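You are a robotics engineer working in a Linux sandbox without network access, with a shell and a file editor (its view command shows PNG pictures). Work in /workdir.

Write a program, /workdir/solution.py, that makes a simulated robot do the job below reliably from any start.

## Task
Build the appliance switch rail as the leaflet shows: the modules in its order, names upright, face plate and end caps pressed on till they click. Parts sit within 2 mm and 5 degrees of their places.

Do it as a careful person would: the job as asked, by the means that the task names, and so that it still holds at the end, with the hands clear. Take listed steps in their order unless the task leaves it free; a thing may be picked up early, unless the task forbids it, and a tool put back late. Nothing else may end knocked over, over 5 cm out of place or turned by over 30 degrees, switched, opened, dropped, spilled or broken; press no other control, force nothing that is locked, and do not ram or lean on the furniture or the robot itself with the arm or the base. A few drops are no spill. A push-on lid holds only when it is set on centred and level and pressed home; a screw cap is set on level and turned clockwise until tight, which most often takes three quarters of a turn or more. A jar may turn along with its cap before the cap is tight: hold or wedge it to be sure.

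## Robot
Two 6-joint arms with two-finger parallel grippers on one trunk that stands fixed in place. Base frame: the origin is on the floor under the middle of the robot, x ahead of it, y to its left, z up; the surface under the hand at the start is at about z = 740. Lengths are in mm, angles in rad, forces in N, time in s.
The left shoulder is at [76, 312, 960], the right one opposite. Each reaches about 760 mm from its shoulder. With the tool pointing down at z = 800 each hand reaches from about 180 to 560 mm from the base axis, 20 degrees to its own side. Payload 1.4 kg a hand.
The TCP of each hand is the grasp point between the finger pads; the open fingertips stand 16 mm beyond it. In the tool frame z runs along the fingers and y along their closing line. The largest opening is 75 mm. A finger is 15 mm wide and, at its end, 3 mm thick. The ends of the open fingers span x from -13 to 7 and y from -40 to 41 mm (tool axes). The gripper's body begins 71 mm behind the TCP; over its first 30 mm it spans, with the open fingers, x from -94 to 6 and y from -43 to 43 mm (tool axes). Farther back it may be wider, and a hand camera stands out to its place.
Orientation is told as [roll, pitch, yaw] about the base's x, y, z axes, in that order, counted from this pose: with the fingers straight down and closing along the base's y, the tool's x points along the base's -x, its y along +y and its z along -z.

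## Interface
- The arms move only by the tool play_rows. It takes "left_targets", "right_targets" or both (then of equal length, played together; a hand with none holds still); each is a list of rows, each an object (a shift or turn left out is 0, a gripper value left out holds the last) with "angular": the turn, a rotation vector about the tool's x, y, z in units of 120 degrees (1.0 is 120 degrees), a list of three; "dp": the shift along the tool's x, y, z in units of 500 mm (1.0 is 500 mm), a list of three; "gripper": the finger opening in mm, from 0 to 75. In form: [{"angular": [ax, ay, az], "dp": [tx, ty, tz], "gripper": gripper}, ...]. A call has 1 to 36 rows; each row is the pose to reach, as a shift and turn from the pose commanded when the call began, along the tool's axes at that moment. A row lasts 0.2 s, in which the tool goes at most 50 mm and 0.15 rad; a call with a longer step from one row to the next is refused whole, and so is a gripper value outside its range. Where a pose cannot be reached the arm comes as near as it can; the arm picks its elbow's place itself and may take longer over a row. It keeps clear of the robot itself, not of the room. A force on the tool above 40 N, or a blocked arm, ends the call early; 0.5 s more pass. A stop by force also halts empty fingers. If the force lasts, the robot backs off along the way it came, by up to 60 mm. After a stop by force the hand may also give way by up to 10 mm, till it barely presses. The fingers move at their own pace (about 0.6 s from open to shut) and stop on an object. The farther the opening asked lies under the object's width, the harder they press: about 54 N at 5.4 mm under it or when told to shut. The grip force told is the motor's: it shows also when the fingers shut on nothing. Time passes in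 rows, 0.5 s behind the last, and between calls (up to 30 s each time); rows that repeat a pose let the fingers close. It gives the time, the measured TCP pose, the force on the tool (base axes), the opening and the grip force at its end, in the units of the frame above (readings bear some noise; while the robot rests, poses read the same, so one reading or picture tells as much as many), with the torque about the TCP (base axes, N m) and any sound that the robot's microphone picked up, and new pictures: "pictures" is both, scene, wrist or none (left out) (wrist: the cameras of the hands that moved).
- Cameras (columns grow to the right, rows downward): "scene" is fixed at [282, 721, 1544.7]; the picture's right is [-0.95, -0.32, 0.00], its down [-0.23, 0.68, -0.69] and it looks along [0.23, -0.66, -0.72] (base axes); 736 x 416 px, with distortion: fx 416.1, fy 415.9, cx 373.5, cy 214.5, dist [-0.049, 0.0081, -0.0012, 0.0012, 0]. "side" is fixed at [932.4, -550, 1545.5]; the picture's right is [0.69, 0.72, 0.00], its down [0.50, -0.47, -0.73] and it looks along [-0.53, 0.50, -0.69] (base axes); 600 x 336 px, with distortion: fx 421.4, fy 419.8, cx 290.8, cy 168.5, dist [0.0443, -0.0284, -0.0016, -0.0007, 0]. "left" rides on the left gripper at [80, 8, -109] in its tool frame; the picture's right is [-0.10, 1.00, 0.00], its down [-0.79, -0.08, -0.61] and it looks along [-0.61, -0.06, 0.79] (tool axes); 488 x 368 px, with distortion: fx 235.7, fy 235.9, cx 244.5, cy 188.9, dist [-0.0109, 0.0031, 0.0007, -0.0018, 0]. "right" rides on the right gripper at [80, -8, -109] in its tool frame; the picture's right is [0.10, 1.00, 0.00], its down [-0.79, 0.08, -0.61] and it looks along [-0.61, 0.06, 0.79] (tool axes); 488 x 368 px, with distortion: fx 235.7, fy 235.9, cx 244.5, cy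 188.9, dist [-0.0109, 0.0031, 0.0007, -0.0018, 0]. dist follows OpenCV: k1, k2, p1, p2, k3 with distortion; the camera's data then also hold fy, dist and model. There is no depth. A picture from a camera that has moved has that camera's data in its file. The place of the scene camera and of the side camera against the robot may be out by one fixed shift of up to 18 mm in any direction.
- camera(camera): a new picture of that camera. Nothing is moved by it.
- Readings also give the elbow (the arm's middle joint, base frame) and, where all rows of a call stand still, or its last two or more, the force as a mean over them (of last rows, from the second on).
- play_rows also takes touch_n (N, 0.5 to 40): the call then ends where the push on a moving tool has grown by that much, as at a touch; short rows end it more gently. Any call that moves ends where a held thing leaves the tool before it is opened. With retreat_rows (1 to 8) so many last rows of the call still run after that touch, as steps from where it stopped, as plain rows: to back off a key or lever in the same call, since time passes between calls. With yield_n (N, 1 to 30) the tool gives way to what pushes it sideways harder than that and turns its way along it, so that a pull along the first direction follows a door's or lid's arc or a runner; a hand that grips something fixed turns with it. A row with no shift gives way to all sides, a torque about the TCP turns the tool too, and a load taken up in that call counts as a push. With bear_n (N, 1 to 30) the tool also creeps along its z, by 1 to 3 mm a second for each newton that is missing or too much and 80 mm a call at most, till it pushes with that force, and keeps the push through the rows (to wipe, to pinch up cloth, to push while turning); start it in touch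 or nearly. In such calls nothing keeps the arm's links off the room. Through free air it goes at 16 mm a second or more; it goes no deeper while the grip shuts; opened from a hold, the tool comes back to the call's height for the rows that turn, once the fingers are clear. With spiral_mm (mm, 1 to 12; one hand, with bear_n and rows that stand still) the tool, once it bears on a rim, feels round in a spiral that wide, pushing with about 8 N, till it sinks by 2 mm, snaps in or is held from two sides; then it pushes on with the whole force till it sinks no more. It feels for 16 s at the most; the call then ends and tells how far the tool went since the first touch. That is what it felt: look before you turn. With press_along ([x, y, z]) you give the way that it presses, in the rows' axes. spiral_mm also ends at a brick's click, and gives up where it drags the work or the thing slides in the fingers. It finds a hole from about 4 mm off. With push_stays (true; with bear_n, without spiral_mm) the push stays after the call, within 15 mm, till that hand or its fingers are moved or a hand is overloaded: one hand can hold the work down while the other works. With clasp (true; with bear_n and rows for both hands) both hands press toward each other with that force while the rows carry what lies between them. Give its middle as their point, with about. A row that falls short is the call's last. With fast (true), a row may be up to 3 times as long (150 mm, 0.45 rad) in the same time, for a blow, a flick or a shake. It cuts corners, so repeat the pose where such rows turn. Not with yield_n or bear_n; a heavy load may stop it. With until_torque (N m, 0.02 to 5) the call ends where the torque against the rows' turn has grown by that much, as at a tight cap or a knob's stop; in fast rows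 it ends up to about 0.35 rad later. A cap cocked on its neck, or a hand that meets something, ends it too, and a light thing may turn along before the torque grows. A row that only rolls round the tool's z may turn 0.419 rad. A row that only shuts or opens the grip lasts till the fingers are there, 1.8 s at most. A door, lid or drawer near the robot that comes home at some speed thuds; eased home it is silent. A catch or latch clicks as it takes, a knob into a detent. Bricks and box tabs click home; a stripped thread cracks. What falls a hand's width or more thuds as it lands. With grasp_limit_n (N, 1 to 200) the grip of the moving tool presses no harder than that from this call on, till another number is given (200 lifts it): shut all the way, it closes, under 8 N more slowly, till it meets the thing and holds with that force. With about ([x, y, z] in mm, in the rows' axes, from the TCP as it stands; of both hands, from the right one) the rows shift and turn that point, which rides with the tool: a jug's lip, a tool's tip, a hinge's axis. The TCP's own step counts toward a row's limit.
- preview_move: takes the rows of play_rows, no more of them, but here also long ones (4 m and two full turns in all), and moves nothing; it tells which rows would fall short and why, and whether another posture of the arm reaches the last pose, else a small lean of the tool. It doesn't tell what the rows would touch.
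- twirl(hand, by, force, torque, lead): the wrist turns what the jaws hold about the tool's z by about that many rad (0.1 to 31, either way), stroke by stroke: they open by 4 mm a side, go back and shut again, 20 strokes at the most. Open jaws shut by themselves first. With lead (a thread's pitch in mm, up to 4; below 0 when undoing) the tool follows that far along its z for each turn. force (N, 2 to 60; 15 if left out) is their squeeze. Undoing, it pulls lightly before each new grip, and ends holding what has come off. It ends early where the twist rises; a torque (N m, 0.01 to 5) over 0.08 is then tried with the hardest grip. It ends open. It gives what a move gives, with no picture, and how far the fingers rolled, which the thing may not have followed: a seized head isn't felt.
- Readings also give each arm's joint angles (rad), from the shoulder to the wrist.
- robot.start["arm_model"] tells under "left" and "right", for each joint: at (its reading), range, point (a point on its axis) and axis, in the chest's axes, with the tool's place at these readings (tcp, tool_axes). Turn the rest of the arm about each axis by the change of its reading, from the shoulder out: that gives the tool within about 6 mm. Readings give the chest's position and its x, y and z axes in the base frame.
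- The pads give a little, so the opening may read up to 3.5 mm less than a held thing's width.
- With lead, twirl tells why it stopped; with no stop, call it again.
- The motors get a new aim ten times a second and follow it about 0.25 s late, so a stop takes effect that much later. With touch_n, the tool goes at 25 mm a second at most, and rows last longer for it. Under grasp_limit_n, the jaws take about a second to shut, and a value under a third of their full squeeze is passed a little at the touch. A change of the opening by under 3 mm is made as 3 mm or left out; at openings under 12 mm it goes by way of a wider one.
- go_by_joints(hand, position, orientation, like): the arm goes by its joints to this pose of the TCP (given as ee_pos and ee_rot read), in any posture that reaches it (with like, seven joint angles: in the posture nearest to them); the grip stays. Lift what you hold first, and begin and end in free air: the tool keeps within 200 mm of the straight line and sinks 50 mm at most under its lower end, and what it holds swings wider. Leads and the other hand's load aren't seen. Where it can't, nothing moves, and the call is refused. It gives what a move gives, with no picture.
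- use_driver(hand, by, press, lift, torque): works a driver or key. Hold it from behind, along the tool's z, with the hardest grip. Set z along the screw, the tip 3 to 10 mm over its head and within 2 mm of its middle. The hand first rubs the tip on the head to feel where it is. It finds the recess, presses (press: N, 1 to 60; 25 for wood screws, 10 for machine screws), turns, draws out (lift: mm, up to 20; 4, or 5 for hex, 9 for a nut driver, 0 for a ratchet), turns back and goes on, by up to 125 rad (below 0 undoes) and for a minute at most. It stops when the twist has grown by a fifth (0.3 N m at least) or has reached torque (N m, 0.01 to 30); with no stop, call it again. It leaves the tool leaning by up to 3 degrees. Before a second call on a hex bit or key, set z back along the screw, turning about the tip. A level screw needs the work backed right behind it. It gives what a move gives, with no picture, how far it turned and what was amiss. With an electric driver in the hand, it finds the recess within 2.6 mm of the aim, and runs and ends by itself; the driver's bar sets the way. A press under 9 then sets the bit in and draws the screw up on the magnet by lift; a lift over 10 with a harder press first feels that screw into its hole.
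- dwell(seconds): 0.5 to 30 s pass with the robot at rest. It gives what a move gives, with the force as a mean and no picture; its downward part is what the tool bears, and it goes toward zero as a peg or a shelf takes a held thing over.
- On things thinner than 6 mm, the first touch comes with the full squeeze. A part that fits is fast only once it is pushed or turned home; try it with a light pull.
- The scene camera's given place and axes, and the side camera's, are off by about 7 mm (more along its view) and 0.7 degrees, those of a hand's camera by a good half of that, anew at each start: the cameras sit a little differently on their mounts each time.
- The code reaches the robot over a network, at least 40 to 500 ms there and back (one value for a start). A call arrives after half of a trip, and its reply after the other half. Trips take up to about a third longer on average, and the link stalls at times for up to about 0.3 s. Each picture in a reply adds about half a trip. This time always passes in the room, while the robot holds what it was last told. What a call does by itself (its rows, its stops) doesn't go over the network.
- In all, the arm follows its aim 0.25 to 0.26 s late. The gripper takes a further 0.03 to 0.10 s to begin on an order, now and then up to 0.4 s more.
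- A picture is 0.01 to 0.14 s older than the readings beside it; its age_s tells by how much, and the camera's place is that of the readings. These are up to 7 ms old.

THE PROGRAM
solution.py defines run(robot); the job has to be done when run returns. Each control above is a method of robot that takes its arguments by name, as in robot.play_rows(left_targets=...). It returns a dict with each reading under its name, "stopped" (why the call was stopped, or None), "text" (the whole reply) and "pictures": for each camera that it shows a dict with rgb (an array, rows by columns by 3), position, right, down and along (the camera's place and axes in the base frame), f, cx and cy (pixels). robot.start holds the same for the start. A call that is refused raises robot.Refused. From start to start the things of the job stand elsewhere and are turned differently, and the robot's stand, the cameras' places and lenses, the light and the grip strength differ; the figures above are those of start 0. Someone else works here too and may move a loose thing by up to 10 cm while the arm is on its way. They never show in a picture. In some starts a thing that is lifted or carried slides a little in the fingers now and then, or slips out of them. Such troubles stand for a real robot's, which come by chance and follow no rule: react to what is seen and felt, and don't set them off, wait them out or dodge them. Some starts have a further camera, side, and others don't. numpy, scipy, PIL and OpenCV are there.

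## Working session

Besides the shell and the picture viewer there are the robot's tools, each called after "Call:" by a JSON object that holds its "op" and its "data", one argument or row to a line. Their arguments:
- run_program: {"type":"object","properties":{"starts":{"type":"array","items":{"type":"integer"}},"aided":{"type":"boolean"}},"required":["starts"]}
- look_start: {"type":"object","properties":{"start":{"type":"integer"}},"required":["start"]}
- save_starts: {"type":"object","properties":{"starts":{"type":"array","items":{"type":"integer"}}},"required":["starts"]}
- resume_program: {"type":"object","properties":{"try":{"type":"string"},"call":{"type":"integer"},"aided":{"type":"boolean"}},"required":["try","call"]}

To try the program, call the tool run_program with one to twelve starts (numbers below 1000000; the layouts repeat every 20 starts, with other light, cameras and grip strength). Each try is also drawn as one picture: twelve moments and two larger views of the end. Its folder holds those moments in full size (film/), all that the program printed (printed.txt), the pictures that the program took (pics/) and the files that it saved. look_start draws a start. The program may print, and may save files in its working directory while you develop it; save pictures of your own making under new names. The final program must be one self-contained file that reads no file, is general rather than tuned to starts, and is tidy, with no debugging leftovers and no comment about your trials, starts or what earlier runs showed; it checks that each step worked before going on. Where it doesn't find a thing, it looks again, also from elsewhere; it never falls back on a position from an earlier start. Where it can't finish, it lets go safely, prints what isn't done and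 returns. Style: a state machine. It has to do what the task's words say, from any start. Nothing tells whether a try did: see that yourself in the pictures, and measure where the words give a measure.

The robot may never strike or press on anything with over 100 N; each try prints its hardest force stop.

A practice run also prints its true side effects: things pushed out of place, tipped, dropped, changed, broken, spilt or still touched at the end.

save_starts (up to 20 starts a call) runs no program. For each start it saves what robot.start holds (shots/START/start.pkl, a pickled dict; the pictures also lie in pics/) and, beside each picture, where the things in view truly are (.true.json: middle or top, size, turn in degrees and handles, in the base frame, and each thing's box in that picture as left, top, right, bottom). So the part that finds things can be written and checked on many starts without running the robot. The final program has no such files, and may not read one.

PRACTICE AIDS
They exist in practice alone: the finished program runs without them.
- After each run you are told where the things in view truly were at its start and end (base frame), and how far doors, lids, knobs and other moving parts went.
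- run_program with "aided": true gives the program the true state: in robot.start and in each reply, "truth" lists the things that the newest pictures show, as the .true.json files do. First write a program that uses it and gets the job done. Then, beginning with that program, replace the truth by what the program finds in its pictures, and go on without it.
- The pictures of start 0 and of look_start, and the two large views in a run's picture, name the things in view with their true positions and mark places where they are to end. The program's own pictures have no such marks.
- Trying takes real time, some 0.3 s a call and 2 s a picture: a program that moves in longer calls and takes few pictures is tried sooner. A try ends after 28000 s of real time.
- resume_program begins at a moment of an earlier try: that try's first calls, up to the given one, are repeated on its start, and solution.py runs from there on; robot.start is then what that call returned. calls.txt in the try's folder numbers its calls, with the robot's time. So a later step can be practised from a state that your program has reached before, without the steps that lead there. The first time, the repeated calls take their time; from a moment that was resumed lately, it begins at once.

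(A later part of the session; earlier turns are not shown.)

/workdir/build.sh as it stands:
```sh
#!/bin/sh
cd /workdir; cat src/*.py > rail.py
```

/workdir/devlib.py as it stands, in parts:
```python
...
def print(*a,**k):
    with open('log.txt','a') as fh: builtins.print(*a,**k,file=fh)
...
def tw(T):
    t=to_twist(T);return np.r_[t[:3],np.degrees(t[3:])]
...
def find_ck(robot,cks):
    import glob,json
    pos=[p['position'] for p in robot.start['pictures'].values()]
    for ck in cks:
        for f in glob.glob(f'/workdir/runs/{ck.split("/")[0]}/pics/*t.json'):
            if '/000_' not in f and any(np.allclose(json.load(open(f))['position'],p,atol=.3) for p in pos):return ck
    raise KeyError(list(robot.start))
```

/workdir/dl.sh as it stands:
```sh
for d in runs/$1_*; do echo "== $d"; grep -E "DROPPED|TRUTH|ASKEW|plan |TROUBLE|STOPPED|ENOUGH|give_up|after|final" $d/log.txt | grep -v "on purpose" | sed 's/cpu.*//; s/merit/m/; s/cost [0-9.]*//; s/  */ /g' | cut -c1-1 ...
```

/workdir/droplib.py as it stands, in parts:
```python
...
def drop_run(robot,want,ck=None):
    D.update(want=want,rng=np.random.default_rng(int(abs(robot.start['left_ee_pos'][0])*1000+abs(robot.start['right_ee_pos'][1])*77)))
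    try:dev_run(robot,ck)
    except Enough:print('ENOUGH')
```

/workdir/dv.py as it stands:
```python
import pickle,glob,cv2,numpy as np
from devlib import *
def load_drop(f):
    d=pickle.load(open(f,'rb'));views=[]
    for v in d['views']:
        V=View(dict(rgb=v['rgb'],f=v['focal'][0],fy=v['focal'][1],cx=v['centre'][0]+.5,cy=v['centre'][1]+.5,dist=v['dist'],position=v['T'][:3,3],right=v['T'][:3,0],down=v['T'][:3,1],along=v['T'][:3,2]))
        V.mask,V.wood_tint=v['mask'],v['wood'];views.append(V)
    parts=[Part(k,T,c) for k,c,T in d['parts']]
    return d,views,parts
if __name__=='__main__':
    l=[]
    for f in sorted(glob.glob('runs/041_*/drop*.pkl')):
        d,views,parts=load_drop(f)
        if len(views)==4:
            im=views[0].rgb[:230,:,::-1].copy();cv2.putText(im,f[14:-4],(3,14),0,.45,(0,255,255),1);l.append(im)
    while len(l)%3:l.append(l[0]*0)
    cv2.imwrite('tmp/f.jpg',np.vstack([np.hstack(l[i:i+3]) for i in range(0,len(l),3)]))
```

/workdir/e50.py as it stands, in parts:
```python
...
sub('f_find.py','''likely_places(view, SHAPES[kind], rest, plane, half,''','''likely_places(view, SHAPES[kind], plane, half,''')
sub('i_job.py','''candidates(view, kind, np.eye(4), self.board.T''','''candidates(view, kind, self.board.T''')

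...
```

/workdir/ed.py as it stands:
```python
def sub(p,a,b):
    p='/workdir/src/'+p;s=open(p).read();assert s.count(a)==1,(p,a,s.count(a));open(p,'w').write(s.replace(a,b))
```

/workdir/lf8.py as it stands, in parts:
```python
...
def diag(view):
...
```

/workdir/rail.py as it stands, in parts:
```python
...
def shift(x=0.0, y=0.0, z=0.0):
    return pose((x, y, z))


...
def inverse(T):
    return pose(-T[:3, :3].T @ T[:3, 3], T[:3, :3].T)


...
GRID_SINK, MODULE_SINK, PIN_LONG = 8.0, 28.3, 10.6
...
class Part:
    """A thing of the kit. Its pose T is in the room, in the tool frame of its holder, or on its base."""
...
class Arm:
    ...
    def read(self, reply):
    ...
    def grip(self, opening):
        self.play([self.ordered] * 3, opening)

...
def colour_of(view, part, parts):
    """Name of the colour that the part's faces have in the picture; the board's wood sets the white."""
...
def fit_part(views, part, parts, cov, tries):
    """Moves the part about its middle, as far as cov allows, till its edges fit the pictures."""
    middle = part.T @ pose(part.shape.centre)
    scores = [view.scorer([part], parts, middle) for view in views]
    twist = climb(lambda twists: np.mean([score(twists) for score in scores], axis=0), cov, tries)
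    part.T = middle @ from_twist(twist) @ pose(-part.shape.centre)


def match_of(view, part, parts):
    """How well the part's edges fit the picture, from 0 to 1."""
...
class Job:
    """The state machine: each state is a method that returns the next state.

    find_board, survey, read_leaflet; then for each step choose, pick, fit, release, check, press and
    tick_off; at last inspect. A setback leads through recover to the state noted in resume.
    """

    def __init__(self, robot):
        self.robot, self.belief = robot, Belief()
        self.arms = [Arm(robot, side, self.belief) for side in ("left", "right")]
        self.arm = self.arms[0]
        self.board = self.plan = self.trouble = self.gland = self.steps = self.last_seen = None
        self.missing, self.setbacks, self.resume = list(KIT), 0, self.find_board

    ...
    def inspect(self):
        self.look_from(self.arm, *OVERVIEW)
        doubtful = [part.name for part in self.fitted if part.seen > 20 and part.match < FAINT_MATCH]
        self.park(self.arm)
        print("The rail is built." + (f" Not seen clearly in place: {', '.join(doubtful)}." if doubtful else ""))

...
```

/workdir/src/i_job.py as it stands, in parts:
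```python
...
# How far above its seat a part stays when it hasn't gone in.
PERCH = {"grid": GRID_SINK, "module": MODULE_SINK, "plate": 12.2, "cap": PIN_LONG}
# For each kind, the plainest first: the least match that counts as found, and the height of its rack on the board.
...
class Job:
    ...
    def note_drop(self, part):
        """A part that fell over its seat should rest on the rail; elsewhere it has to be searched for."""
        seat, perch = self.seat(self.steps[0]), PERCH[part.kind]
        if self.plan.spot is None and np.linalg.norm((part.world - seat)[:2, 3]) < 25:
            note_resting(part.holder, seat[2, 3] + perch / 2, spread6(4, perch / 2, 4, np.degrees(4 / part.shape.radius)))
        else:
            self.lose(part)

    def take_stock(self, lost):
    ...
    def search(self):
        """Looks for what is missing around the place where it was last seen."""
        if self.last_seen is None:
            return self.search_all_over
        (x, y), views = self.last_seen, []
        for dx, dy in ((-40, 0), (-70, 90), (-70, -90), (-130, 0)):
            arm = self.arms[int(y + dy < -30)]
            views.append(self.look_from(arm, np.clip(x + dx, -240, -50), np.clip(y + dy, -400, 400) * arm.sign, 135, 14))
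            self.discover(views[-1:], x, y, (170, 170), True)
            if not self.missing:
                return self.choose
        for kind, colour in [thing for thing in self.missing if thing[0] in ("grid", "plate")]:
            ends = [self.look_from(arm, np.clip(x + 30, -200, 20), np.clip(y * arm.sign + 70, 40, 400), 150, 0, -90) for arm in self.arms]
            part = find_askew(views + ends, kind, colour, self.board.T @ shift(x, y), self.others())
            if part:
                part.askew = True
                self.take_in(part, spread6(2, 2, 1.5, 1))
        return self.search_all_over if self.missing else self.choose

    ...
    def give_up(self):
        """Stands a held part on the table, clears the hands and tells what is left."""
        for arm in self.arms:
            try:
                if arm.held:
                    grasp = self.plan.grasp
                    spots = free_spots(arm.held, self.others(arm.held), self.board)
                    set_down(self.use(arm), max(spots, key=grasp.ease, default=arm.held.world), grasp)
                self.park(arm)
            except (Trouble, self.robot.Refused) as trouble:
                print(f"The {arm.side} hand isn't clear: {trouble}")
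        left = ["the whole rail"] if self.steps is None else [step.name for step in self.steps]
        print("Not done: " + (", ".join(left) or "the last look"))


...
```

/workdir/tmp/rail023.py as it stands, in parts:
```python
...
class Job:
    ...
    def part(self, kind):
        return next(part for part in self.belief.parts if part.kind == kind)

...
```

View /workdir/tmp/f.jpg

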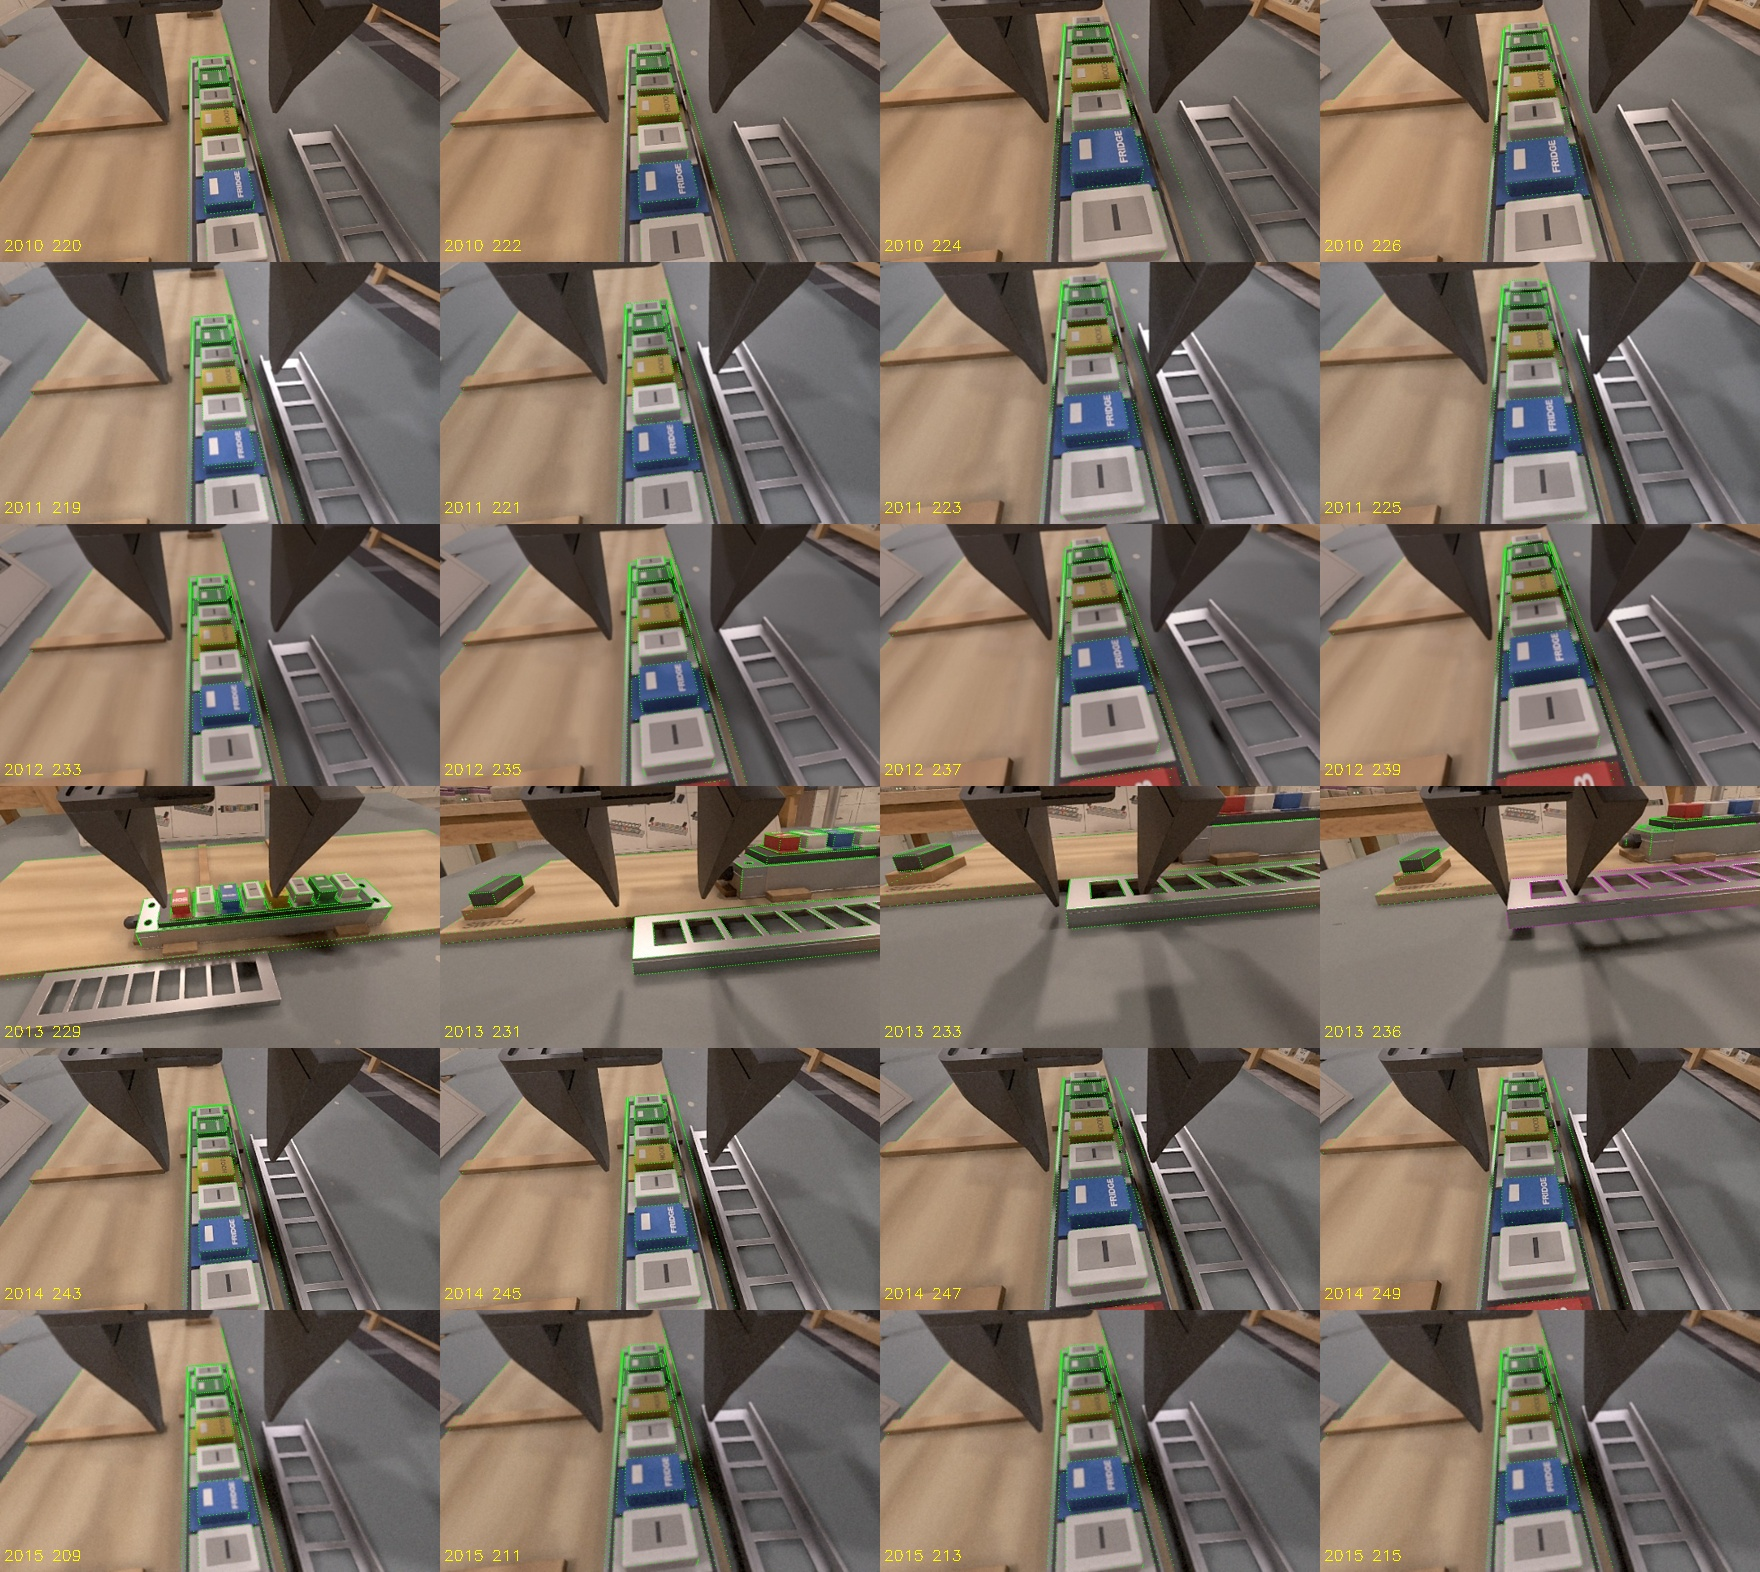

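```bash
cd /workdir && cat > ak5.py <<'E'
from dv import *
import time,sys
for f in sorted(glob.glob(sys.argv[1])):
    d,views,parts=load_drop(f)
    if len(views)<6:continue
    board=[p for p in parts if p.kind=='board'][0];others=[p for p in parts if p is not board]
    tr=[p for p in parts if p.kind=='trough'][0]
    out=[]
    for z in (0,6,12):
      for k in range(2):
        p=Part('plate',tr.T@shift(z=34+z));wide = np.diag(np.r_[5, 4, 6, np.radians([3, 9, 1.5])] ** 2)
        if k:fit_part(views,p,[p],wide,800)
        fit_part(views,p,others+[p],wide/8,400)
        ms=[match_of(v,p,others+[p]) for v in views]
        out.append((np.mean(sorted(ms)[-3:]),ms,tw(inverse(tr.T@shift(z=34))@p.T),[colour_of(v,p,others+[p]) for v in views]))
    m,ms,w,c=max(out,key=lambda o:o[0])
    print(f[5:],[(t['centre'],t['tilt']) for t in d['truth']],'%.2f'%m,np.round(ms,2).tolist(),w,c)
E
python ak5.py 'runs/044_*/drop*.pkl'
```

```text
044_start2011/drop01.pkl [([400.0, 72.0, 747.0], 180)] 0.41 [0.31, 0.29, 0.34, 0.43, 0.33, 0.46] [-1.3 -0.5 11.5 -0.6  1.8 -0.2] ['dark', 'dark', 'dark', 'pale', 'dark', 'dark']
044_start2012/drop02.pkl [([387.0, 116.0, 747.0], 180)] 0.31 [0.15, 0.18, 0.07, 0.35, 0.41, 0.16] [-0.5  0.5  2.1 -0.7 -0.4  0.7] ['wood', 'wood', 'wood', 'dark', 'dark', 'wood']
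044_start2013/drop02.pkl [([406.0, 103.0, 747.0], 180)] 0.48 [0.41, 0.31, 0.41, 0.33, 0.47, 0.56] [-1.7 -0.5 10.6  0.1  3.5 -0. ] ['dark', 'dark', 'dark', 'dark', 'dark', 'dark']
044_start2014/drop01.pkl [([403.0, 50.0, 747.0], 180)] 0.52 [0.37, 0.46, 0.42, 0.48, 0.53, 0.56] [-1.7  1.8  1.2  0.4  0.1 -0.2] ['dark', 'dark', 'dark', 'dark', 'dark', 'dark']
044_start2015/drop01.pkl [([404.0, 104.0, 747.0], 180)] 0.43 [0.39, 0.24, 0.3, 0.42, 0.4, 0.48] [-0.3  0.  -1.1  0.3  4.2  0.1] ['dark', 'dark', 'dark', 'dark', 'dark', 'dark']
```

```bash
cd /workdir && python - <<'E'
from ed import sub
sub('i_job.py','''        """A part that fell over its seat should rest on the rail; elsewhere it has to be searched for."""
        seat, perch = self.seat(self.steps[0]), PERCH[part.kind]
        if self.plan.spot is None and np.linalg.norm((part.world - seat)[:2, 3]) < 25:
''','''        """A part that fell over its seat should rest on the rail; elsewhere it has to be searched for.

        The face plate is always searched for: in a single picture the bare rail may pass for it.
        """
        seat, perch = self.seat(self.steps[0]), PERCH.get(part.kind)
        if perch and self.plan.spot is None and np.linalg.norm((part.world - seat)[:2, 3]) < 25:
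''')
sub('i_job.py','''"module": MODULE_SINK, "plate": 12.2, "cap": PIN_LONG}''','''"module": MODULE_SINK, "cap": PIN_LONG}''')
sub('i_job.py','''                part.askew = True
''','''                # Until the grid is in, such a part is in the way and is first stood on the table.
                part.askew = not self.fitted
''')
sub('i_job.py','''default=arm.held.world), grasp)
''','''default=arm.held.world), grasp)
                elif self.plan and arm is self.arm:
                    arm.grip(self.plan.grasp.opening)
''')
E
./build.sh; for d in runs/044_*; do grep -B12 -m1 "DROPPED" $d/log.txt | grep "## choose" | tail -1; ls $d/ck*.pkl | tr '\n' ' ' | sed 's/runs[^ ]*ck//g' | cut -c1-200; echo; done
```

```text
## choose call 208 t=None face plate
016.pkl 018.pkl 027.pkl 029.pkl 047.pkl 060.pkl 075.pkl 079.pkl 081.pkl 093.pkl 107.pkl 121.pkl 136.pkl 153.pkl 173.pkl 194.pkl 208.pkl 218.pkl 229.pkl 238.pkl 251.pkl 258.pkl 271.pkl 282.pkl 289.pkl 

## choose call 207 t=None face plate
016.pkl 018.pkl 034.pkl 054.pkl 067.pkl 082.pkl 096.pkl 110.pkl 127.pkl 148.pkl 164.pkl 185.pkl 207.pkl 217.pkl 228.pkl 239.pkl 250.pkl 257.pkl 272.pkl 278.pkl 

## choose call 219 t=None face plate
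016.pkl 018.pkl 032.pkl 050.pkl 065.pkl 082.pkl 102.pkl 118.pkl 135.pkl 140.pkl 146.pkl 162.pkl 178.pkl 199.pkl 219.pkl 231.pkl 253.pkl 258.pkl 262.pkl 

## choose call 217 t=None face plate
016.pkl 018.pkl 034.pkl 048.pkl 063.pkl 078.pkl 092.pkl 110.pkl 128.pkl 133.pkl 135.pkl 151.pkl 166.pkl 180.pkl 199.pkl 217.pkl 227.pkl 229.pkl 241.pkl 250.pkl 268.pkl 

## choose call 227 t=None face plate
016.pkl 018.pkl 034.pkl 052.pkl 067.pkl 088.pkl 114.pkl 134.pkl 151.pkl 170.pkl 186.pkl 207.pkl 227.pkl 241.pkl 254.pkl 265.pkl 274.pkl 281.pkl 296.pkl 305.pkl 312.pkl 321.pkl 325.pkl 

## choose call 197 t=None face plate
016.pkl 018.pkl 030.pkl 048.pkl 061.pkl 082.pkl 096.pkl 112.pkl 131.pkl 146.pkl 162.pkl 179.pkl 197.pkl 207.pkl 226.pkl 232.pkl 
```

```bash
cd /workdir && cat > solution.py <<'E'
import sys;sys.path.insert(0,'/workdir')
from droplib import *
CK=['044_start2010/ck208.pkl','044_start2011/ck207.pkl','044_start2012/ck219.pkl','044_start2013/ck217.pkl','044_start2014/ck227.pkl','044_start2015/ck197.pkl']
def run(robot):
    n={}
    def want(part,rng):
        if part.kind!='plate':raise Enough
        n['k']=n.get('k',0)+1
        if n['k'] in (1,2):return (10,14)
    drop_run(robot,want,find_ck(robot,CK))
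E
sed -i 's/for d in runs\/$1_\*/for d in runs\/$1*/' dl.sh
```

```text
(no output)
```

Call:
{"op": "resume_program", "data": {
  "try": "044_start2011",
  "call": 207,
  "aided": true
}}

```text
start 2011: the program ran to its end; ended at 563 s after 92 calls; force stops 0; side effects: rail end0 is still touched; picture: runs/045_start2011/film.png
truly, at the start (base frame, mm): module grid middle [571.0, 45.0, 768.0], turned -90.0 degrees; red hob module middle [493.0, -225.0, 774.0], turned -90.0 degrees; white fuse module middle [493.0, 250.0, 774.0], turned -90.0 degrees; blue fridge module middle [568.0, 415.0, 774.0], turned -90.0 degrees; white fuse module middle [493.0, 380.0, 774.0], turned -90.0 degrees; yellow hood module middle [493.0, 315.0, 774.0], turned -90.0 degrees; white fuse module middle [568.0, -325.0, 774.0], turned -90.0 degrees; green washer module middle [493.0, -160.0, 774.0], turned -90.0 degrees; white fuse module middle [493.0, -290.0, 774.0], turned -90.0 degrees; face plate middle [656.0, 45.0, 767.0], turned -90.0 degrees; end cap middle [493.0, 445.0, 766.0], turned -90.0 degrees; end cap middle [493.0, -355.0, 766.0], turned -90.0 degrees; aluminium trough middle [484.0, 56.0, 769.0], turned -90.0 degrees; switch kit board middle [568.0, 45.0, 751.0], turned -90.0 degrees
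truly, at the end (base frame, mm): module grid middle [485.0, 45.0, 786.0], turned -90.0 degrees; red hob module middle [484.0, 144.0, 788.0], turned -90.0 degrees; white fuse module middle [485.0, 59.0, 788.0], turned -90.0 degrees; blue fridge module middle [484.0, 87.0, 788.0], turned -90.0 degrees; white fuse module middle [484.0, 115.0, 788.0], turned -90.0 degrees; yellow hood module middle [484.0, 31.0, 788.0], turned -90.0 degrees; white fuse module middle [485.0, -52.0, 788.0], turned -90.0 degrees; green washer module middle [485.0, -24.0, 788.0], turned -90.0 degrees; white fuse module middle [485.0, 4.0, 788.0], turned -90.0 degrees; face plate middle [485.0, 46.0, 793.0], turned -90.0 degrees; end cap middle [492.0, 445.0, 767.0], turned -90.0 degrees; end cap middle [493.0, -355.0, 766.0], turned -90.0 degrees; aluminium trough middle [485.0, 56.0, 769.0], turned -90.0 degrees; switch kit board middle [568.0, 45.0, 751.0], turned -90.0 degrees
truly, parts that move: laser bracket slides from 0 (shut) to 160 (open) mm: -0 at the start, -0 to -0 on the way, -0 at the end; laser pole crank turns from 0 (shut) to 2880 (open) degrees: -0 at the start, -0 to -0 on the way, -0 at the end
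Setback: dropped on purpose
Setback: dropped on purpose
```

Call:
{"op": "resume_program", "data": {
  "try": "044_start2013",
  "call": 217,
  "aided": true
}}

```text
start 2013: the program ran to its end; ended at 615 s after 86 calls; force stops 0; side effects: rail end0 is still touched; picture: runs/046_start2013/film.png
truly, at the start (base frame, mm): module grid middle [571.0, 45.0, 768.0], turned -90.0 degrees; red hob module middle [493.0, -225.0, 774.0], turned -90.0 degrees; white fuse module middle [493.0, 250.0, 774.0], turned -90.0 degrees; blue fridge module middle [568.0, 415.0, 774.0], turned -90.0 degrees; white fuse module middle [493.0, 380.0, 774.0], turned -90.0 degrees; yellow hood module middle [493.0, 315.0, 774.0], turned -90.0 degrees; white fuse module middle [568.0, -325.0, 774.0], turned -90.0 degrees; green washer module middle [493.0, -160.0, 774.0], turned -90.0 degrees; white fuse module middle [493.0, -290.0, 774.0], turned -90.0 degrees; face plate middle [656.0, 45.0, 767.0], turned -90.0 degrees; end cap middle [493.0, 445.0, 766.0], turned -90.0 degrees; end cap middle [493.0, -355.0, 766.0], turned -90.0 degrees; aluminium trough middle [484.0, 56.0, 769.0], turned -90.0 degrees; switch kit board middle [568.0, 45.0, 751.0], turned -90.0 degrees
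truly, at the end (base frame, mm): module grid middle [483.0, 45.0, 786.0], turned -90.0 degrees; red hob module middle [483.0, 144.0, 788.0], turned -90.0 degrees; white fuse module middle [483.0, 60.0, 788.0], turned -90.0 degrees; blue fridge module middle [483.0, 88.0, 788.0], turned -90.0 degrees; white fuse module middle [483.0, 116.0, 788.0], turned -90.0 degrees; yellow hood module middle [483.0, 32.0, 788.0], turned -90.0 degrees; white fuse module middle [484.0, -52.0, 788.0], turned -90.0 degrees; green washer module middle [484.0, -24.0, 788.0], turned -90.0 degrees; white fuse module middle [484.0, 4.0, 788.0], turned -90.0 degrees; face plate middle [484.0, 46.0, 793.0], turned -90.0 degrees; end cap middle [493.0, 445.0, 767.0], turned -90.0 degrees; end cap middle [493.0, -355.0, 766.0], turned -90.0 degrees; aluminium trough middle [484.0, 56.0, 769.0], turned -90.0 degrees; switch kit board middle [568.0, 45.0, 751.0], turned -90.0 degrees; switch rail leaflet middle [839.0, 176.0, 873.0], turned -92.0 degrees
truly, parts that move: laser bracket slides from 0 (shut) to 160 (open) mm: -0 at the start, -0 to -0 on the way, -0 at the end; laser pole crank turns from 0 (shut) to 2880 (open) degrees: -0 at the start, -0 to -0 on the way, -0 at the end
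Setback: dropped on purpose
Setback: dropped on purpose
```

Call:
{"op": "resume_program", "data": {
  "try": "044_start2015",
  "call": 197,
  "aided": true
}}

```text
start 2015: the program ran to its end; ended at 553 s after 88 calls; force stops 0; side effects: rail end0 is still touched; picture: runs/047_start2015/film.png
truly, at the start (base frame, mm): module grid middle [571.0, 45.0, 768.0], turned -90.0 degrees; red hob module middle [493.0, -225.0, 774.0], turned -90.0 degrees; white fuse module middle [493.0, 250.0, 774.0], turned -90.0 degrees; blue fridge module middle [568.0, 415.0, 774.0], turned -90.0 degrees; white fuse module middle [493.0, 380.0, 774.0], turned -90.0 degrees; yellow hood module middle [493.0, 315.0, 774.0], turned -90.0 degrees; white fuse module middle [568.0, -325.0, 774.0], turned -90.0 degrees; green washer module middle [493.0, -160.0, 774.0], turned -90.0 degrees; white fuse module middle [493.0, -290.0, 774.0], turned -90.0 degrees; face plate middle [656.0, 45.0, 767.0], turned -90.0 degrees; end cap middle [493.0, 445.0, 766.0], turned -90.0 degrees; end cap middle [493.0, -355.0, 766.0], turned -90.0 degrees; aluminium trough middle [484.0, 56.0, 769.0], turned -90.0 degrees; switch kit board middle [568.0, 45.0, 751.0], turned -90.0 degrees
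truly, at the end (base frame, mm): module grid middle [484.0, 45.0, 786.0], turned -90.0 degrees; red hob module middle [484.0, 143.0, 788.0], turned -90.0 degrees; white fuse module middle [484.0, 115.0, 788.0], turned -90.0 degrees; blue fridge module middle [484.0, 87.0, 788.0], turned -90.0 degrees; white fuse module middle [484.0, 59.0, 788.0], turned -90.0 degrees; yellow hood module middle [484.0, 31.0, 788.0], turned -90.0 degrees; white fuse module middle [484.0, -53.0, 788.0], turned -90.0 degrees; green washer module middle [484.0, -25.0, 788.0], turned -90.0 degrees; white fuse module middle [484.0, 3.0, 788.0], turned -90.0 degrees; face plate middle [484.0, 45.0, 793.0], turned -90.0 degrees; end cap middle [494.0, 445.0, 767.0], turned -90.0 degrees; end cap middle [493.0, -355.0, 766.0], turned -90.0 degrees; aluminium trough middle [484.0, 56.0, 769.0], turned -90.0 degrees; switch kit board middle [568.0, 45.0, 751.0], turned -90.0 degrees
truly, parts that move: laser bracket slides from 0 (shut) to 160 (open) mm: -0 at the start, -0 to -0 on the way, -0 at the end; laser pole crank turns from 0 (shut) to 2880 (open) degrees: -0 at the start, -0 to -0 on the way, -0 at the end
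Setback: dropped on purpose
Setback: dropped on purpose
```

```bash
cd /workdir && ./dl.sh '04[5-7]'
```

```text
== runs/045_start2011
 plan face plate left m 0.85 at [388.6 215.2 740.6 -0. -0. -0.1] 
 DROPPED face plate row 11 w 60
 TRUTH [([484.0, 48.0, 806.0], 0.0, 0)]
 ASKEW (array([471.8, 44. , 806.5, 0.2, -0. , -0.4]), np.float64(0.82))
 plan face plate left m 0.85 at [484. 48.5 800.4 0.2 -0. 0.6] 
 DROPPED face plate row 2 w 60
 TRUTH [([480.0, 46.0, 801.0], 0.0, 19)]
 ASKEW (array([468. , 41.6, 801.7, -0.2, -19.4, -1.1]), np.float64(0.78))
 plan face plate left m 0.85 at [482.5 46. 795.9 -0. -19.4 -0.1] 
 after [-0.5 0.3 0.2 -0.1 -0. 0.1] 227 0.93
 plan end cap left m 0.85 at [492.8 445.2 754.4 -0. -0.2 0. ] 
ENOUGH
== runs/046_start2013
 plan face plate left m 0.84 at [389.2 214.4 740.8 0. -0. -0. ] 
 DROPPED face plate row 11 w 60
 TRUTH [([478.0, 46.0, 801.0], 0.0, 19)]
 ASKEW (array([500.1, 35.4, 801.3, 0.2, -19.5, 0.9]), np.float64(0.78))
 plan face plate left m 0.82 at [481. 45.4 795.6 -0. -19.5 -0.1] 
 DROPPED face plate row 2 w 64
 TRUTH [([480.0, 45.0, 801.0], 0.0, 19)]
 ASKEW (array([501.6, 35. , 800.8, 0.1, -20.6, 0.7]), np.float64(0.73))
 plan face plate left m 0.83 at [482.6 45. 795.2 -0.1 -20.6 -0.3] 
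 after [-0.3 0.3 0.1 0. -0. 0. ] 241 0.95
 plan end cap left m 0.80 at [492.6 445.1 754.6 0.1 -0.1 0.3] 
ENOUGH
== runs/047_start2015
 plan face plate left m 0.85 at [389.7 213.5 740.7 -0.1 0.1 0.3] 
 DROPPED face plate row 11 w 58
 TRUTH [([477.0, 45.0, 801.0], 0.0, 20)]
 ASKEW (array([486.1, 66.2, 801.2, -0. , -22.2, -1.1]), np.float64(0.74))
 plan face plate left m 0.85 at [480.5 46. 795.5 0.2 -22.2 -0.1] 
 DROPPED face plate row 2 w 60
 TRUTH [([479.0, 45.0, 801.0], 0.0, 19)]
 ASKEW (array([487. , 66. , 800.7, 0.3, -18. , -0.9]), np.float64(0.77))
 plan face plate left m 0.85 at [480.9 45.9 794.9 0.4 -18. 0.1] 
 after [ 0.1 0.2 0.2 -0. -0.1 0.4] 279 0.85
 plan end cap left m 0.82 at [493. 445. 754.5 0. -0.1 0.3] 
ENOUGH
```

```bash
cd /workdir && cp solution.py drop_solution2.py && python - <<'E'
from ed import sub
sub('i_job.py','''    tick_off; at last inspect. A setback leads through recover to the state noted in resume.
''','''    tick_off; at last inspect. From choose, search looks for a part that is missing, and put_aside
    stands a picked part within better reach. A setback leads through recover to the state noted in resume.
''')
E
./build.sh && python - <<'E'
import ast,re,collections
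s=open('rail.py').read();t=ast.parse(s)
c=collections.Counter(re.findall(r'\w+',s))
for n in ast.walk(t):
    if isinstance(n,(ast.FunctionDef,ast.ClassDef)) and c[n.name]<2:print('unused',n.name)
    if isinstance(n,ast.FunctionDef):
        st={x.id for x in ast.walk(n) if isinstance(x,ast.Name) and isinstance(x.ctx,ast.Store)}|{a.arg for a in n.args.args}
        ld={x.id for x in ast.walk(n) if isinstance(x,ast.Name) and isinstance(x.ctx,ast.Load)}
        if st-ld-{'_','self'}:print(n.name,st-ld-{'_','self'})
for n in t.body:
    if isinstance(n,ast.Assign):
        for x in ast.walk(n.targets[0]):
            if isinstance(x,ast.Name) and c[x.id]<2:print('unused',x.id)
print(len(s.split('\n')),max(map(len,s.split('\n'))),[i+1 for i,l in enumerate(s.split('\n')) if len(l)>135])
E
cp rail.py solution.py; cp rail.py final_v2.py; rm -rf src_v2; cp -r src src_v2
cat > ok.py <<'E'
import sys,glob
for d in sorted(glob.glob('runs/%s_*'%sys.argv[1])):
    print(d[5:],' | '.join(l.replace('Setback: ','').replace('; the commanded pose is now the measured one','')[:90] for l in open(d+'/printed.txt').read().strip().split('\n')))
E
```

```text
fit_grid {'end'}
fit_module {'end'}
fit_plate {'end'}
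1829 141 [1247, 1674, 1701]
```

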